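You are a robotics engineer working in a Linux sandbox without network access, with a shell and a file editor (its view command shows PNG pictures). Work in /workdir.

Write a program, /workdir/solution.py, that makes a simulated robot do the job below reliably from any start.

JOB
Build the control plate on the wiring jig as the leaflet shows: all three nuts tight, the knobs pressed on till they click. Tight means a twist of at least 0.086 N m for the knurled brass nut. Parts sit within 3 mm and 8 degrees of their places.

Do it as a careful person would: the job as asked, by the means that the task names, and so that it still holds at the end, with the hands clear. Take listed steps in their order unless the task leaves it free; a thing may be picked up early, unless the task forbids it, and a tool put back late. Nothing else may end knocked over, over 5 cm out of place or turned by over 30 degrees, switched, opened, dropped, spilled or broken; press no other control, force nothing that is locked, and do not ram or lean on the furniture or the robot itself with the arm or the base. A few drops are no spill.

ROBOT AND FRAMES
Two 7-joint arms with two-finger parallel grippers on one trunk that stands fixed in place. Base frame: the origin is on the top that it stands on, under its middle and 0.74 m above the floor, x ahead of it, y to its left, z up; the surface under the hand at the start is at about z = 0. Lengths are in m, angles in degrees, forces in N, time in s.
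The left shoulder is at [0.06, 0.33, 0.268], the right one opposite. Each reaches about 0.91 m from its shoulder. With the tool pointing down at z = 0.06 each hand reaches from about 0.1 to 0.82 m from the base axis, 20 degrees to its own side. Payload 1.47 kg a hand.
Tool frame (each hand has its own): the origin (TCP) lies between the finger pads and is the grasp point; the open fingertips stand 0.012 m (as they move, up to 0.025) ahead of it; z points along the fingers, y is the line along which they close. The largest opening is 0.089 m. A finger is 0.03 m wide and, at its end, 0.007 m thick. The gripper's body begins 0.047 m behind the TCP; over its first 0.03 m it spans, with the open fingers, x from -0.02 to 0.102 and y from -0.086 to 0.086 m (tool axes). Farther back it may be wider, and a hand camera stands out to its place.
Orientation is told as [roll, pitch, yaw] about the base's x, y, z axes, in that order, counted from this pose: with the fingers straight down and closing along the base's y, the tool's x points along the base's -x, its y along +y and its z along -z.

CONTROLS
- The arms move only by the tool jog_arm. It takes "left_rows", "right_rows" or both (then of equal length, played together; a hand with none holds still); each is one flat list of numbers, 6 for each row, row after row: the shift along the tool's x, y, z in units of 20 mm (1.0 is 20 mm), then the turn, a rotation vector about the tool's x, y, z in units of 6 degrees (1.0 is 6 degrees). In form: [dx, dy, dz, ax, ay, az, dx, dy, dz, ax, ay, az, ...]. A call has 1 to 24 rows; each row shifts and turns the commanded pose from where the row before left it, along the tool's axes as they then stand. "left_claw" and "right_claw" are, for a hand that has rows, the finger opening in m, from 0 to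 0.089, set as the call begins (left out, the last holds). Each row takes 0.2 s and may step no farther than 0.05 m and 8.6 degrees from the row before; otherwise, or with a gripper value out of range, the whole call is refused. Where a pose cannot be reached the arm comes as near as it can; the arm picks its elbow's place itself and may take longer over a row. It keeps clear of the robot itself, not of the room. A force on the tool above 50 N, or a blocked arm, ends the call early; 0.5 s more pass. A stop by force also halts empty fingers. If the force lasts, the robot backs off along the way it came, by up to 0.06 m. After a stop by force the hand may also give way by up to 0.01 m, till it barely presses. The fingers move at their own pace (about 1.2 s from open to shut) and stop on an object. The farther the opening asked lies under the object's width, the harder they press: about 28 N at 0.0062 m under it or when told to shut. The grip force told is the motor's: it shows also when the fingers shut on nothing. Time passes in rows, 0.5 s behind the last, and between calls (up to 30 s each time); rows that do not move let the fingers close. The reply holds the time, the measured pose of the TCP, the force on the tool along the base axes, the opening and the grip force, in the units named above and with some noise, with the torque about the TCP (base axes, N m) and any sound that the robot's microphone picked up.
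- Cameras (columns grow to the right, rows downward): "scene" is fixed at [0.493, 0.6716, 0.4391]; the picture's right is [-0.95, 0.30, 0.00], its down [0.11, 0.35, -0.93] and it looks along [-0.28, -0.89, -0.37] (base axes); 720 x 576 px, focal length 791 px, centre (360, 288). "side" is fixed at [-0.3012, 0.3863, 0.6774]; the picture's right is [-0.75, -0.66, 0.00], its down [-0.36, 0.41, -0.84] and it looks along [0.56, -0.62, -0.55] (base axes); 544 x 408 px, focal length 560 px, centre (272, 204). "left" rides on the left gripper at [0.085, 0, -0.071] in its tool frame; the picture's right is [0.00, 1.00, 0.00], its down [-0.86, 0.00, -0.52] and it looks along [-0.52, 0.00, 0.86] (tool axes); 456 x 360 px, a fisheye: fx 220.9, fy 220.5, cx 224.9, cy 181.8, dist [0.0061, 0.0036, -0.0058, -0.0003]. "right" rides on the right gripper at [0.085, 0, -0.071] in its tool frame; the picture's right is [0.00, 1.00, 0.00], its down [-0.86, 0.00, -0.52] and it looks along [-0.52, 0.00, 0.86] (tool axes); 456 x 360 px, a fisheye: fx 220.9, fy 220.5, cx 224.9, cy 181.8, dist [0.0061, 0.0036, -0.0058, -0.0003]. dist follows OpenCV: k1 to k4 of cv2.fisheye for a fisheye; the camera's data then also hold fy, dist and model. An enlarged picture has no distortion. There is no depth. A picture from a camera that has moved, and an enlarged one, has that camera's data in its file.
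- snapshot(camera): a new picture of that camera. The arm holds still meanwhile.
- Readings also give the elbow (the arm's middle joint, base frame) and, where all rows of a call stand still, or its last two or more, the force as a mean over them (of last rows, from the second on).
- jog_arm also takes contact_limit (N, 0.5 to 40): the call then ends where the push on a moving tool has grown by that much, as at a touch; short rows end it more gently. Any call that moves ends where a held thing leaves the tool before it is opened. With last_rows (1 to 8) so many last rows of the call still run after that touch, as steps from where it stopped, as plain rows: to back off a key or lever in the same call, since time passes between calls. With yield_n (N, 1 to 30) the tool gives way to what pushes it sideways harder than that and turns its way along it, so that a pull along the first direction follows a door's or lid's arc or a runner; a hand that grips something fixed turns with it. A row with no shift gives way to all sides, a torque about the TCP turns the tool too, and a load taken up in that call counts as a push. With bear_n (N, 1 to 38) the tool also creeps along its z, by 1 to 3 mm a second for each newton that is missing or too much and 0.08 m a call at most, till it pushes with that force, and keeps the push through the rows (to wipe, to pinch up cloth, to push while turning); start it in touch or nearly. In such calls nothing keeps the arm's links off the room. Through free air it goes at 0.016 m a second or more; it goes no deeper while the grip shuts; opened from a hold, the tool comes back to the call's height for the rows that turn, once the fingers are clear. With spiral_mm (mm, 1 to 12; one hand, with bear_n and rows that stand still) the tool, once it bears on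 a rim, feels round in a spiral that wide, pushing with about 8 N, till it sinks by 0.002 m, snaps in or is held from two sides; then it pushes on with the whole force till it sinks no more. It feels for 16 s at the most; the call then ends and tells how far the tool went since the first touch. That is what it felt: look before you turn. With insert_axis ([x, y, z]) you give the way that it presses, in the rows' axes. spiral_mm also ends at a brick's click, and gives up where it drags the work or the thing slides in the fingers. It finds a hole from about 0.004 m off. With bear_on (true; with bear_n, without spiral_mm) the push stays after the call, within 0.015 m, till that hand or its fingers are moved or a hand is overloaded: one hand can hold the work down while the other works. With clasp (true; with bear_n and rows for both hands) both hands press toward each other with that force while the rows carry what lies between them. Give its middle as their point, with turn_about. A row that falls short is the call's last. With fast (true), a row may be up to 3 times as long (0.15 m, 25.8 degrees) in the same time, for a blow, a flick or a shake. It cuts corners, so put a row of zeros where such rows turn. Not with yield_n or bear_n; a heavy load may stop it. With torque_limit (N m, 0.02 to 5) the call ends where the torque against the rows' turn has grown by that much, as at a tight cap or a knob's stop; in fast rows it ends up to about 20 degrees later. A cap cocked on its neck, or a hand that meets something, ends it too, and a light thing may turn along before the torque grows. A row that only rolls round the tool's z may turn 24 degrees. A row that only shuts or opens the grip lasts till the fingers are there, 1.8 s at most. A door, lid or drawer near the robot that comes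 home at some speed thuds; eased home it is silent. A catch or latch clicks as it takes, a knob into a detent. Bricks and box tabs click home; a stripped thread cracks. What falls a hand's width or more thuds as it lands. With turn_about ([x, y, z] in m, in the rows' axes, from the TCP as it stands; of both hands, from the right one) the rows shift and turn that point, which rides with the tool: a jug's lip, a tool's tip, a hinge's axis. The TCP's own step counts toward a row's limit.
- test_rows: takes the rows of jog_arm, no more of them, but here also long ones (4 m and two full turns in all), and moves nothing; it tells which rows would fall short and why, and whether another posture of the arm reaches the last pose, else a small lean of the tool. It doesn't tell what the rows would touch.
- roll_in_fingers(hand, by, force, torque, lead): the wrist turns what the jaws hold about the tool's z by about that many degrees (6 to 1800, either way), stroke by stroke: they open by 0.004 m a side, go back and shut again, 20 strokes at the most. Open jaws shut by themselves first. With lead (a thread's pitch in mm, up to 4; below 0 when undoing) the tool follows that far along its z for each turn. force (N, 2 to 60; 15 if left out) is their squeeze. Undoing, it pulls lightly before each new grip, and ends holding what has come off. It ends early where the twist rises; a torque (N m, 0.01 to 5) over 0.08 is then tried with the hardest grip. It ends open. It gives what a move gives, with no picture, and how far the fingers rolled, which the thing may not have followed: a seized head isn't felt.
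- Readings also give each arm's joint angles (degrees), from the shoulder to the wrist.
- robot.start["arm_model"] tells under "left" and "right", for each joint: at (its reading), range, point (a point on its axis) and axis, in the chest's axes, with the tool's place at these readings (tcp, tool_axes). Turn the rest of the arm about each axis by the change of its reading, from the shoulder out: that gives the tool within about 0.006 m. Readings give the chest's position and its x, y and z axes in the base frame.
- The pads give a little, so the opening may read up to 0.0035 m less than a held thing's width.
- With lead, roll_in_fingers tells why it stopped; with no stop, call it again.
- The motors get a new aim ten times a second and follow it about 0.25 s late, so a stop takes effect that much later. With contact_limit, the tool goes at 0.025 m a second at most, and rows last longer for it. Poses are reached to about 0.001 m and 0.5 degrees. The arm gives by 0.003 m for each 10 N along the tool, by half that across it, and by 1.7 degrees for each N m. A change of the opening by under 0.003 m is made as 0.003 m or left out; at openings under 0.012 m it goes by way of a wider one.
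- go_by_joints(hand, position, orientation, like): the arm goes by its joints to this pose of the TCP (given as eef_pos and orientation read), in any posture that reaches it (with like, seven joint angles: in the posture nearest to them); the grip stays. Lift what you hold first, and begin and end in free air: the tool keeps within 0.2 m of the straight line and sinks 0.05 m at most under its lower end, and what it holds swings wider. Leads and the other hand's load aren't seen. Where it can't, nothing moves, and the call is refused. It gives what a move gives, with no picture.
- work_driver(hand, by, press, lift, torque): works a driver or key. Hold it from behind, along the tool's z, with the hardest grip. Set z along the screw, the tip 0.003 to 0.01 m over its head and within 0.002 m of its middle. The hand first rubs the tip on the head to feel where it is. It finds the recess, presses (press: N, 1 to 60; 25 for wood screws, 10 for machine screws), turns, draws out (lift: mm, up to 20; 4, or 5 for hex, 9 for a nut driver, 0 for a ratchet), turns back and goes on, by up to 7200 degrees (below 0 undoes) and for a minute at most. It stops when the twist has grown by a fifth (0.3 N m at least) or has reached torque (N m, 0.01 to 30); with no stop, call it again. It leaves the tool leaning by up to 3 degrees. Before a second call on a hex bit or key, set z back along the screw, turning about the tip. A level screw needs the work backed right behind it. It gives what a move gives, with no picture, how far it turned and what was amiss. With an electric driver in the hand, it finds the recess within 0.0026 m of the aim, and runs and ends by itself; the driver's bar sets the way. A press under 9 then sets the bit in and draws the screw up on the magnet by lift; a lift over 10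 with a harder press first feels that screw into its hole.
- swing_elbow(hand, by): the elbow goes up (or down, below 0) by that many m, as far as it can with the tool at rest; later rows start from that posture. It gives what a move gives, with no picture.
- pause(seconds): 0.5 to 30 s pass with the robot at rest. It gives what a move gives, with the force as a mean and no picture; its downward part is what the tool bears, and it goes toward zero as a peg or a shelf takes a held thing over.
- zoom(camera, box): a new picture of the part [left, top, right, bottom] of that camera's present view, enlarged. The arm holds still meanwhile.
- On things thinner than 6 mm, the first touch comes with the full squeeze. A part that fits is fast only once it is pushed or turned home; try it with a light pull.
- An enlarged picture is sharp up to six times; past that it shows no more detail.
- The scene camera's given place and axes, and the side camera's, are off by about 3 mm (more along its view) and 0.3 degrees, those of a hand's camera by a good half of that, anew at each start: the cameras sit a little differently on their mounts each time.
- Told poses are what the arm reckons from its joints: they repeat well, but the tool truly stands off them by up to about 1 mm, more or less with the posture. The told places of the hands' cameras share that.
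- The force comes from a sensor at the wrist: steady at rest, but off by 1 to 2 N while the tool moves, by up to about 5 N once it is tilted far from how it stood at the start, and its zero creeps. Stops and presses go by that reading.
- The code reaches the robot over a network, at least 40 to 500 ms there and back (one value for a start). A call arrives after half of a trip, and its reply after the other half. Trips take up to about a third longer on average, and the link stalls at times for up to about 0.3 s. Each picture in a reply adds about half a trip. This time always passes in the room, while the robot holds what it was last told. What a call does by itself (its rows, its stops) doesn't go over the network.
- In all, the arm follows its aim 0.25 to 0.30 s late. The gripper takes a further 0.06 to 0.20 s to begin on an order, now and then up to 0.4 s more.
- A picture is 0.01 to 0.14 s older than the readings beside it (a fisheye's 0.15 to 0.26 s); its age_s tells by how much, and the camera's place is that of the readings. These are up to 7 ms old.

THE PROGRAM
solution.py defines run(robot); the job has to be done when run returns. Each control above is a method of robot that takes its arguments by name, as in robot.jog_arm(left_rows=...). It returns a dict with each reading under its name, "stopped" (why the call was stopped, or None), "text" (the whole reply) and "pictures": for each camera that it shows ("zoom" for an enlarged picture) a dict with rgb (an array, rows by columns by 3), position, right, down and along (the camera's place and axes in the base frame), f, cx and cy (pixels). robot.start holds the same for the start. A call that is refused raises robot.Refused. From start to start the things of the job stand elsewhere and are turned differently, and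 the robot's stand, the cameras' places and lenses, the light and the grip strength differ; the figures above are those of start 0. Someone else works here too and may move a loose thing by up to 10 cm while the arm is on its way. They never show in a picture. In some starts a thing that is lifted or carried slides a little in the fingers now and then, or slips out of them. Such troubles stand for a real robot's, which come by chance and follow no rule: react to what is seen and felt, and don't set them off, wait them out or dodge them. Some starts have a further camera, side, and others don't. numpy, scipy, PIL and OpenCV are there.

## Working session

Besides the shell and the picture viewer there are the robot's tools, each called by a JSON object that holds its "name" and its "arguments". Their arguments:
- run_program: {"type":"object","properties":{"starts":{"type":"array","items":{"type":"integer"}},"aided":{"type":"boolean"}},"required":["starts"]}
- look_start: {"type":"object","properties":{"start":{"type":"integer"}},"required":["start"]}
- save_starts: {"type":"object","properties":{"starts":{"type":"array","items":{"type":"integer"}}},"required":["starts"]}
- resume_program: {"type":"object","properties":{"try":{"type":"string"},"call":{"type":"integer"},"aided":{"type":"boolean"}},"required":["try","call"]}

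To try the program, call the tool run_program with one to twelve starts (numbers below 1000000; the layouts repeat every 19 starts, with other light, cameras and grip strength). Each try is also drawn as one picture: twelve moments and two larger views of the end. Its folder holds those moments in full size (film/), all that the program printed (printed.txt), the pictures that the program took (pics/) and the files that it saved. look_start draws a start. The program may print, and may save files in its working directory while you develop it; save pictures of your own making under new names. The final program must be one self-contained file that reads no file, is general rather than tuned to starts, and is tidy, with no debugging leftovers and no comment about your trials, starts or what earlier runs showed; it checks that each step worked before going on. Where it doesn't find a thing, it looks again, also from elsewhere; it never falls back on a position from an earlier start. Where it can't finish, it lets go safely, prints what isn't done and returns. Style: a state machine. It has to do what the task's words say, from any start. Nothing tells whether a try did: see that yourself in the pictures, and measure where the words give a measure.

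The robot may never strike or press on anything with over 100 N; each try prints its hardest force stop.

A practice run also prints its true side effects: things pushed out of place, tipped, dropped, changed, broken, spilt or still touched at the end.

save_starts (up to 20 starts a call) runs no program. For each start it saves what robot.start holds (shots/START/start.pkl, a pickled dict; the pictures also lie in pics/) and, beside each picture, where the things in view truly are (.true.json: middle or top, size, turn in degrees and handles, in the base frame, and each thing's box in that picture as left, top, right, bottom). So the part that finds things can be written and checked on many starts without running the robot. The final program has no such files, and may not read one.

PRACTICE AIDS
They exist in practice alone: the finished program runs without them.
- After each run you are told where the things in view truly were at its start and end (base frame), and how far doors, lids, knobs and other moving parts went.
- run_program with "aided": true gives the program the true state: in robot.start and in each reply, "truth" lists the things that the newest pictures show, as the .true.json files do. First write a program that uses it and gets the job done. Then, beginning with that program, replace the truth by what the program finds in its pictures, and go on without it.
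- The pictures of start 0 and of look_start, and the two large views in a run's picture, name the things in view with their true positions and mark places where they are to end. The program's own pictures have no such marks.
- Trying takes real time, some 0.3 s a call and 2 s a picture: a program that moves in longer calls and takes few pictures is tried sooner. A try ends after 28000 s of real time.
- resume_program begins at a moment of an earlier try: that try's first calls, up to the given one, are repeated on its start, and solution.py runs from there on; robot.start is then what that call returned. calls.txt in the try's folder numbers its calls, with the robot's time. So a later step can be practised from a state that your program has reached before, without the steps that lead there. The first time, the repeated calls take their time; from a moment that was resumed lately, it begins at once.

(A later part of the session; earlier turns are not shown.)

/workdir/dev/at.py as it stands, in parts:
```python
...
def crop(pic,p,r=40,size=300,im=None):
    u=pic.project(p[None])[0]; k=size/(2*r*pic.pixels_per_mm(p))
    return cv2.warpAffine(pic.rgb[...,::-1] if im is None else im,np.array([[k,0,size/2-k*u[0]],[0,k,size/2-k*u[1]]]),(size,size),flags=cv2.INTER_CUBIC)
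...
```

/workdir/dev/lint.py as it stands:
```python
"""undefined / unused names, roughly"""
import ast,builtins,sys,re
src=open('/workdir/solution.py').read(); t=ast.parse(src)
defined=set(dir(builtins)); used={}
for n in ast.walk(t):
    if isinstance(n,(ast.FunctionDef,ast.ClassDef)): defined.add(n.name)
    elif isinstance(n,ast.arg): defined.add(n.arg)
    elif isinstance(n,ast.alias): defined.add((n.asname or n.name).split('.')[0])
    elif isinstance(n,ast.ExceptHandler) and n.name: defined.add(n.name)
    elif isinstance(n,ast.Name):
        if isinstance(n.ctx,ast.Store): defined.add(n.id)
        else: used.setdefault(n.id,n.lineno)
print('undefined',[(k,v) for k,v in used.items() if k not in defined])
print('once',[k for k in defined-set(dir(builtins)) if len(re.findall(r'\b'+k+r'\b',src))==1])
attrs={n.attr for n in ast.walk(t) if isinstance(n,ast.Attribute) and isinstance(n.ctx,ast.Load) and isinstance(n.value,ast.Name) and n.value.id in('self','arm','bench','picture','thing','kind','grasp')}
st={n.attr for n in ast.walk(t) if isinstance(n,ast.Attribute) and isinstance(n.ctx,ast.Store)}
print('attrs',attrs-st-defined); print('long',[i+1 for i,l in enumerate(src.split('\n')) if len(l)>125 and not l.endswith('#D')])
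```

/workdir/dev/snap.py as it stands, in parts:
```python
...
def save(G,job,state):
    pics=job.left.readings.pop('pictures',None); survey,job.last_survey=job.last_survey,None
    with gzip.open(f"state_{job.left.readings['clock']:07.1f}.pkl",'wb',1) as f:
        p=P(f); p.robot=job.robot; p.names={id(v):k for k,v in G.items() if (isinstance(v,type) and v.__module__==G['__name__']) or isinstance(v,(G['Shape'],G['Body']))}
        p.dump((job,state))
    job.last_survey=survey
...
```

```bash
cd /workdir && sed -n 1350,1616p solution.py; cat final.sh; ls src; grep -n "touched" src/*.py
```

```text
            for side, y in product((0, 180), range(-64, 65, 4)) if roll < 0.7]


def stem_grasps(pot):
    """Grasps by the thread: the fingertips come down to an upright pot's face, and keep beside a lying one's."""
    body, kind = pot.body, KINDS["pot"]
    if pot.posture == "upright":
        rise = 13 * np.sin(np.radians(body.lean))
        holds = [(yaw, 0, 0, kind.grip_z - POT_FACE - rise, 0, abs(wrap(yaw - body.yaw - 180)) / 120) for yaw in AROUND]
        holds += [(yaw, tilt, -10 * np.sign(tilt), 1.2 - rise, tilt, 10 + abs(tilt) / 10)
                  for yaw, tilt in product(AROUND, SLANTS)]
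    else:
        top, aside = bearing(body.R[:, 2]), 11.5 - 8 * np.cos(np.radians(body.lean))
        holds = [(top + 180, 0, -aside, 4.9, FLIP_FROM, 0), (top, 0, aside, 4.9, 0, 10)] if body.lean < 120 else []
    return [grasp_at(pot, body.point([0, 0, kind.grip_z]), kind.width, *hold) for hold in holds]


def bulk_grasps(thing):
    """Grasps across a whole part: level pads overlap its middle, tilted ones hold it near their lower corner.

    A part that does not stand upright is best taken so that it can be tipped over.
    """
    top = bearing(thing.body.R[:, 2]) if thing.body.lean % 180 > 5 else 0
    ready = thing.body.lean < 10
    holds = [(top + yaw, 0, shift, 0, 10 * (not ready) + abs(shift) / 4) for yaw, shift in product(AROUND, SHIFTS)]
    holds += [(top + yaw, tilt, 0, tilt, 12 - 2 * ready + abs(tilt) / 10) for yaw, tilt in product(AROUND, SLANTS)]
    if thing.posture == "inverted":
        holds += [(top + yaw, FLIP_FROM, 0, FLIP_TO, 0) for yaw in AROUND]
    if thing.posture == "lying" and (thing.kind != "pot" or thing.body.lean >= 120):
        holds += [(top, FLIP_FROM, 0, FLIP_TO, 0), (top, 50, 0, FLIP_TO, 2.5), (top + 180, 0, -10, FLIP_FROM, 4)]
    overlap, corner = {"pot": (8.0, (8, 5.0)), "knob": (4.5, (8, 3.5)),
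                       "nut": (1.8, (10, 3.0) if thing.posture == "lying" else (12.5, 2.0))}[thing.kind]
    grasps, hull = [], thing.body.hull - thing.middle
    for yaw, tilt, shift, then_tilt, cost in holds:
        across = hull @ level(yaw + 90)
        point = thing.middle + (across.min() + across.max()) / 2 * level(yaw + 90)
        on_pads = (-corner[0] * np.sign(tilt), corner[1]) if tilt else (shift, overlap)
        skew = max(0, np.ptp(across) - KINDS[thing.kind].width)
        grasps.append(grasp_at(thing, point, np.ptp(across), yaw, tilt, *on_pads, then_tilt, cost + skew / 2))
    return grasps


def usable(grasps, arm, bench):
    """Those of the grasps that the arm may reach and that have not been tried before."""
    return [grasp for grasp in grasps if arm.may_reach(grasp.pose) and not any(
        abs(wrap(grasp.pose.yaw - bad.yaw, 180)) < 25 and apart(grasp.pose.p, bad.p) < 6 for bad in bench.spoilt)]


def awkwardness(pose, arm):
    winding = arm.winding(pose)
    return max(0, abs(winding - 180) - 110) / 40 + abs(winding - arm.winding(arm.pose)) / 400


def grasps_for(thing, arm, bench, obstacles):
    """The grasps that keep the hand clear of the obstacles, the best first."""
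    if thing.kind != "pot":
        grasps = plate_grasps(thing) if thing.kind == "plate" else bulk_grasps(thing)
    elif thing.body.lean < 10:
        grasps = [grasp for grasp in stem_grasps(thing)
                  if grasp.pose.tilt or 25 < winding_at_jig(bench, grasp.pose.yaw - thing.body.yaw) < 335]
    else:
        grasps = stem_grasps(thing) + bulk_grasps(thing)
    grasps, clear = usable(grasps, arm, bench), []
    for play, penalty in ((10, 0), (5, 2)) if grasps else ():
        gaps = clearance([grasp.pose for grasp in grasps], [grasp.width + play for grasp in grasps], obstacles)
        clear += [replace(grasp, opening=grasp.width + play,
                          cost=grasp.cost + penalty + awkwardness(grasp.pose, arm) + 1.5 * max(0, 5 - gap))
                  for grasp, gap in zip(grasps, gaps) if gap > 0.7]
    return sorted(clear, key=lambda grasp: grasp.cost)


def grasp_cost(thing, arm, bench, obstacles):
    return min((grasp.cost for grasp in grasps_for(thing, arm, bench, obstacles)), default=NO_GRASP)


def pins_on(thing):
    """Poses with the fingertips on top of a part; a lying one is best nested between them."""
    hull, top = thing.body.hull, bearing(thing.body.R[:, 2])
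    for yaw, aside in product(range(0, 360, 30), (0, 9, -9)):
        middle = thing.middle + aside * level(top + yaw)
        under = (hull - middle) @ turn("z", top + yaw)
        under = hull[(abs(under[:, 0]) < 16) & (abs(abs(under[:, 1]) - 9) < 4.5)]
        pose = Pose(at_height(middle, under[:, 2].max(initial=middle[2]) + TIP), top + yaw)
        yield Grasp(pose, 0, 0, abs(aside) / 3 + abs(wrap(yaw, 180)) / 30 * (thing.posture == "lying"))


def drags_for(thing, arm, bench):
    """Ways to slide a part to where it can be gripped, the shortest first; a short one may push the rest along."""
    obstacles, pins = bench.obstacles(thing), usable(pins_on(thing), arm, bench)
    core = thing.middle + 0.9 * (thing.body.hull - thing.middle) + UP
    for length in (10, 18, 30, 50, 80, 120) if pins else ():
        drags = []
        for slide in (length * level(bench.jig.yaw + angle) for angle in np.arange(0, 360, 22.5)):
            track = np.linspace(0, 1, 2 + length // 10)[:, None] * slide
            inside = [(body.distance(core + track[:, None]) == 0).sum(1) for body in obstacles]
            hit = [body for body, counts in zip(obstacles, inside) if counts.max() > counts[0]]
            under = at_height(thing.middle + slide, thing.floor - 2)
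            falls = all(body.distance(under) > 0 for body in bench.fixtures() + [TABLE])
            if falls or any(body is not bench.rest or length > 20 for body in hit):
                continue
            then = Thing(thing.kind, comes_to_rest(thing.kind, thing.body.shifted(slide), thing.floor), thing.floor)
            cost = grasp_cost(then, arm, bench, [body.shifted(slide) if hit and body is bench.rest else body
                                                 for body in obstacles])
            for pin in pins if cost < NO_GRASP else ():
                if clearance([pin.pose.shifted(shift) for shift in track], PIN_OPENING, obstacles).min() > 1.5:
                    drags.append(replace(pin, cost=pin.cost + cost + awkwardness(pin.pose, arm), slide=slide))
        yield from sorted(drags, key=lambda drag: drag.cost)


def shoves_for(thing, arm, bench):
    """Ways to slide a board a little, so that the fingers get at a part that lies wedged in beside it."""
    obstacles, shoves = bench.obstacles(thing), []
    for board in (board for board in bench.boards if thing.floor == 0 and board.distance(thing.middle) < 25):
        home = min((old.p for old in bench.first_boards), key=lambda point: apart(point, board.p))
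        rides = [board.distance(at_height(body.p, 1)) == 0 for body in obstacles]
        still = [body for body, riding in zip(obstacles, rides) if not riding] + [thing.body]
        pins = [Grasp(Pose(board.point([x, y, BOARD_TOP + TIP]), board.yaw + yaw), 0, 0, np.hypot(x, y) / 3, shove=True)
                for x, y, yaw in product((0, -15, 15), (0, -15, 15), range(0, 360, 90))]
        pins = [pin for pin in usable(pins, arm, bench)
                if clearance([pin.pose], PIN_OPENING, [body for body in obstacles if body is not board])[0] > 3]
        for length, angle in product((18, 30), range(0, 360, 90)):
            slide = length * level(board.yaw + angle)
            if apart(board.p + slide, home) < 40 and min(body.distance(board.hull + slide).min() for body in still) > 1:
                then = [body.shifted(slide) if riding else body for body, riding in zip(obstacles, rides)]
                cost = grasp_cost(thing, arm, bench, then)
                shoves += [replace(pin, cost=pin.cost + cost + length + awkwardness(pin.pose, arm), slide=slide)
                           for pin in pins if cost < NO_GRASP]
    yield from sorted(shoves, key=lambda shove: shove.cost)


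def winding_at_jig(bench, yaw_on_pot):
    """The left wrist's winding when a pot, held at this yaw from its lugs, is over the jig."""
    return (bench.jig.yaw + yaw_on_pot - bearing(bench.jig.p - SHOULDER["left"])) % 360


def rolling_yaw(bench):
    """The yaw from which the left wrist has room for a whole stroke on a nut."""
    return bearing(bench.jig.p - SHOULDER["left"]) + 180 + STROKE / 2


def hub_pose(arm, height, winding):
    """A pose over the middle of the table, from which the arm gets anywhere."""
    heading = -55 if arm.name == "left" else 42
    return Pose(at_height(arm.shoulder + 400 * level(heading), height), heading + np.clip(winding, 20, 340))


def beside(arm):
    return Pose(at_height(arm.shoulder + [300, 0, 0], 420), 90)


def park(arm):
    """Folds the arm upward over its own shoulder, out of the other one's way."""
    arm.move(beside(arm))
    arm.call("swing_elbow", hand=arm.name, by=0.3)
    arm.move(Pose(at_height(arm.shoulder + [70, 0, 0], 560), 90))


def survey_poses(from_elsewhere):
    """The middles of the table's patches, each with a pose from which the left camera sees it."""
    shift = np.array([15, -45, -30]) * from_elsewhere
    strips = [(70, 205, 18), (270, 270, 12), (470, 345, 5)]       # the patch's x, the camera's x, the tilt
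    for y in (190, -10, -210, -410):
        for x, eye_x, tilt in strips:
            eye = np.array([eye_x, np.clip(y, -110 if x > 400 else -150, 130), 400]) + shift
            yield np.array([x, y, 0.0]), Pose.placing(CAMERA_PLACE, eye, 0, tilt)
        strips.reverse()


def routes(arm, here, goal, lowest):
    """Ways over everything, each from above the one pose to above the other; the plainest first."""
    for height, detour in product((lowest, TRAVEL_HEIGHT + 70), (None, "turned", "upright")):
        ends = [pose.at_height(max(pose.p[2], height)) for pose in (here, goal)]
        hubs = [hub_pose(arm, pose.p[2], arm.winding(pose)) for pose in ends if detour]
        if detour == "turned":      # to and from the hub, the hand stays turned as it is at the ends
            hubs = [replace(hub_pose(arm, hub.p[2], arm.winding(hub) + wrap(pose.yaw - hub.yaw)),
                            tilt=min(pose.tilt, 25)) for hub, pose in zip(hubs, ends)]
        yield [ends[0], *hubs, ends[1]]


def find_way(arm, bench, goal, *then, lowest=TRAVEL_HEIGHT):
    """Poses that lead over everything to the goal, from where the arm can go on as given; or None."""
    here, obstacles = arm.pose, bench.obstacles()
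    if abs(arm.winding(goal) - arm.winding(here)) < 20:
        if then and apart(here.p, goal.p) < 40:
            return [goal] if arm.reaches(goal, *then) else None
        if apart(here.p, goal.p) < 15 and abs(here.tilt - goal.tilt) < 2:
            return [goal]
    for way in routes(arm, here, goal, lowest):
        steps = [step for step in arm.path(way, 40, 20) if step.p[2] >= min(way[0].p[2], way[-1].p[2])]
        margin = min(10.0, 0.9 * clearance([way[0], way[-1]], 30, obstacles).min())
        if clearance(steps, 30, obstacles).min() > margin and arm.reaches(*way, goal, *then):
            return way + [goal]
    return None


def hugging(arm, bench, way, held, margin):
    """The same way with the held part kept low, so that it has not far to fall if it slips."""
    if len(way) == 1:
        return way
    steps = [step for step in arm.path(way[:-1], 15) if step.p[2] > min(way[0].p[2], way[-2].p[2]) - 0.1]
    obstacles, sinks, clear = bench.obstacles() + [TABLE], np.zeros(len(steps)), np.ones(len(steps), bool)
    for sink in range(6, 100, 6):
        clear &= clearance([step.shifted(-sink * UP) for step in steps], arm.opening, obstacles, held.hull) > margin
        sinks[clear] = sink
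        if not clear.any():
            break
    low = [step.shifted(-sink * UP) for step, sink in zip(steps, minimum_filter1d(sinks, 3))] + way[-1:]
    return low if arm.reaches(*low[::len(low) // 8 + 1], low[-1]) else way


def choose_grasp(thing, arm, bench):
    """The best grasp, or else drag or shove, that the arm can reach, and the way to just above it; or two Nones."""
    failed = []
    grasps = grasps_for(thing, arm, bench, bench.obstacles(thing))
    for grasp in chain(grasps, drags_for(thing, arm, bench), [] if grasps else shoves_for(thing, arm, bench)):
        pose = grasp.pose
        if not any(pose.tilt == other.tilt and abs(wrap(pose.yaw - other.yaw)) < 40 for other in failed):
            end = pose if grasp.slide is None else pose.shifted(grasp.slide)
            way = find_way(arm, bench, pose.shifted(HOVER * UP), pose, end, end.at_height(TRAVEL_HEIGHT))
            if way is not None:
                return grasp, way
            failed.append(pose)
    return None, None


def placings(thing, held, tilt, arm, bench):
    """Poses that put a held part on a free place, each with the part as it then comes to rest.

    A steeply tilted hand had better not point away from the shoulder, where the wrist may flip.
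    """
    kind = KINDS[thing.kind]
    places = [(spot, range(0, 360, 30)) for spot in bench.free_spots(min(np.hypot(*kind.extent[:2]) + 12, 40))[:8]]
    if thing.kind == "plate":
        places.append((bench.rest.p, [bench.rest.yaw + 90, bench.rest.yaw + 270]))
    elif thing.floor == 0 and apart(thing.middle, arm.p) < 40:
        places.insert(0, (at_height(thing.middle, 0), [arm.pose.yaw]))
    for spot, yaws in places:
        for yaw in sorted(yaws, key=lambda yaw: abs(abs(arm.winding(Pose(spot, yaw)) - 180) - 70 * (tilt > 30))):
            pose = Pose.placing(held.point([0, 0, kind.middle]), spot, yaw, tilt)
            body = Body(held.shape, pose.p + pose.R @ held.p, pose.R @ held.R)
            pose = pose.shifted((spot[2] - body.hull[:, 2].min()) * UP)
            room = min(bench.room_at(body.hull).min(), clearance([pose], arm.opening + 9, bench.obstacles())[0])
            if (room > 6 or spot[2] > 0) and arm.may_reach(pose):
                yield pose, Thing(thing.kind, comes_to_rest(thing.kind, body, spot[2]), spot[2])


def choose_place(thing, held, tilt, arm, left, bench):
    """The way to just above a place where the left hand can take the held part well, and that place's height."""
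    def way_to(pose):
        return find_way(arm, bench, pose.shifted(LANDING * UP), pose, pose.at_height(TRAVEL_HEIGHT))

    second_best = []
    for pose, then in placings(thing, held, tilt, arm, bench):
        cost = grasp_cost(then, left, bench, bench.obstacles())
        way = way_to(pose) if cost < 2 else None
        if way is not None:
            return way, then.floor
        if cost >= 2:
            second_best.append((cost, pose, then.floor))
    for _, pose, floor in sorted(second_best, key=lambda option: option[0]):
        way = way_to(pose)
        if way is not None:
            return way, floor
    raise Trouble(f"there is no place to put the {thing.kind}")


# ------------------------------------------------------------------ the job
#!/bin/sh
# the self-contained build: no debug lines
cd /workdir; cat $(ls src/*.py | grep -v 15_debug) | grep -v '#D$' | python3 -c "
import sys,re
s=sys.stdin.read(); s=re.sub(r'\n{4,}','\n\n\n',s); sys.stdout.write(s)" > solution.py; python3 -m py_compile solution.py; python3 dev/lint.py
10_head.py
15_debug.py
20_arm.py
25_shapes.py
30_picture.py
40_survey.py
50_bench.py
60_plan.py
70_job.py
src/20_arm.py:240:        """Goes this way slowly; tells whether it touched something."""
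src/70_job.py:131:        touched = arm.feel((end - start) * UP)
src/70_job.py:132:        log(f"  lowered to {arm.in_room(self.held).p[2]:.1f} touch {touched} off {(arm.p - pose.p)[:2]}") #D
src/70_job.py:133:        if touched and arm.in_room(self.held).p[2] > seat:
src/70_job.py:335:        touched = arm.feel(-(LANDING + 15) * UP, limit=2.5)
src/70_job.py:337:        log(f"set down at {arm.in_room(self.held).p} lean {arm.in_room(self.held).lean:.0f} touch {touched}") #D
```

View /workdir/runs/076_start152/film.png

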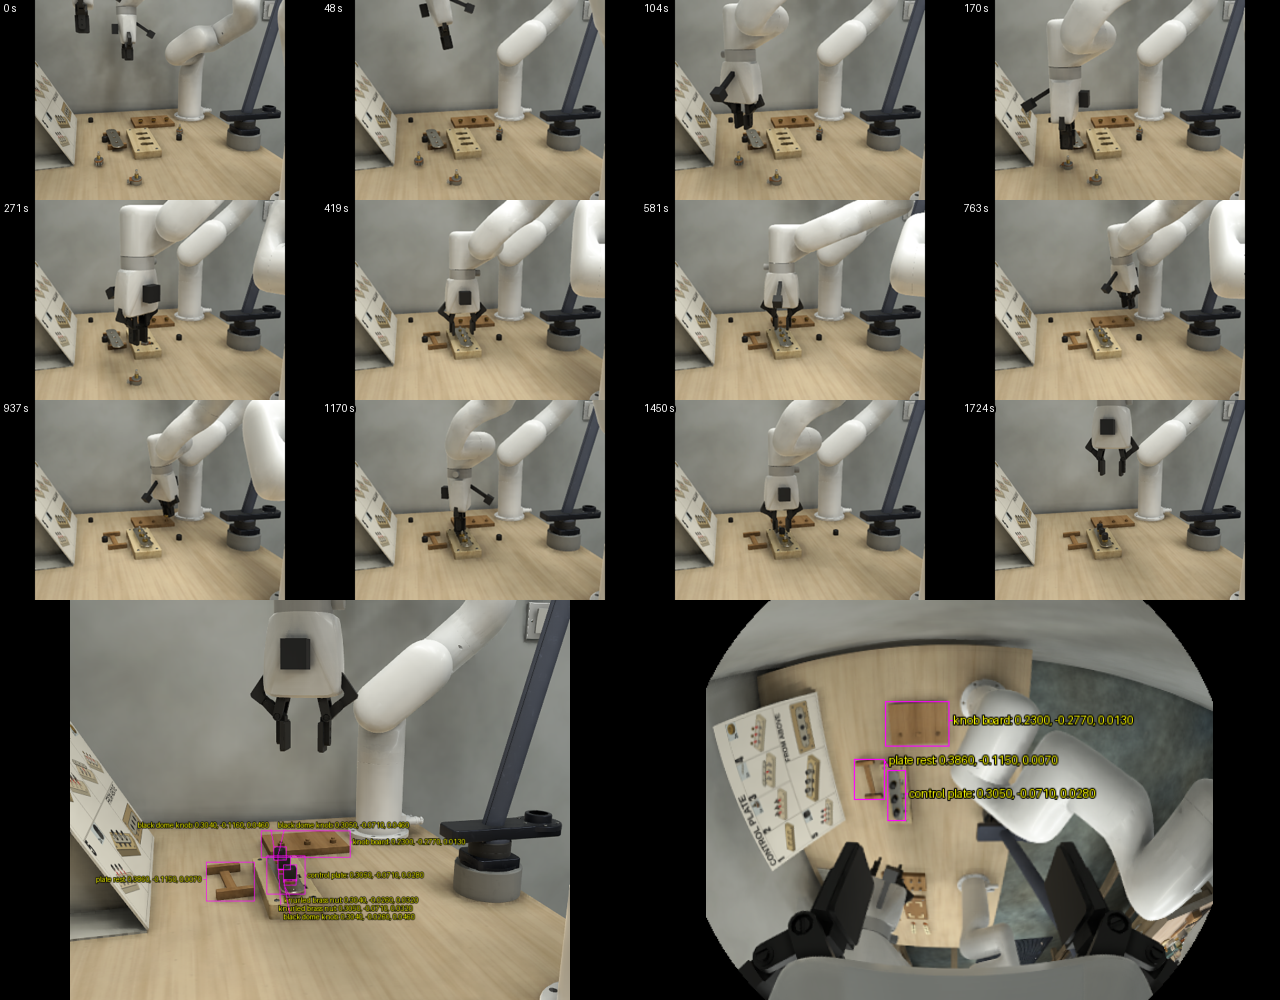

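```bash
cd /workdir && sed -i 's/^        touched = arm.feel(-(LANDING + 15) \* UP, limit=2.5)/        arm.feel(-(LANDING + 15) * UP, limit=2.5)/; s/ lean {arm.in_room(self.held).lean:.0f} touch {touched}") #D/ lean {arm.in_room(self.held).lean:.0f}") #D/' src/70_job.py && ./final.sh && diff exp/final_v2.py solution.py; cp solution.py exp/final_v3.py
python - <<'E'
from PIL import Image, ImageDraw
import glob
fs=sorted(glob.glob('/workdir/runs/076_start149/film/*.png'))
ims=[]
for f in fs[4:10]:
    im=Image.open(f).convert('RGB'); w,h=im.size
    c=im.crop((int(.33*w),int(.45*h),int(.85*w),int(.88*h))).resize((520,344),Image.LANCZOS)
    ImageDraw.Draw(c).text((4,4),f.split('/')[-1],fill='yellow'); ims.append(c)
o=Image.new('RGB',(1560,688))
for k,c in enumerate(ims): o.paste(c,(520*(k%3),344*(k//3)))
o.save('/workdir/exp/rest149.png')
E
```

```text
undefined []
once ['fit_nut', 'fit_knob', 'fit_pot', 'fit_plate']
attrs set()
long []
1930c1930
<         touched = arm.feel(-(LANDING + 15) * UP, limit=2.5)
---
>         arm.feel(-(LANDING + 15) * UP, limit=2.5)
```

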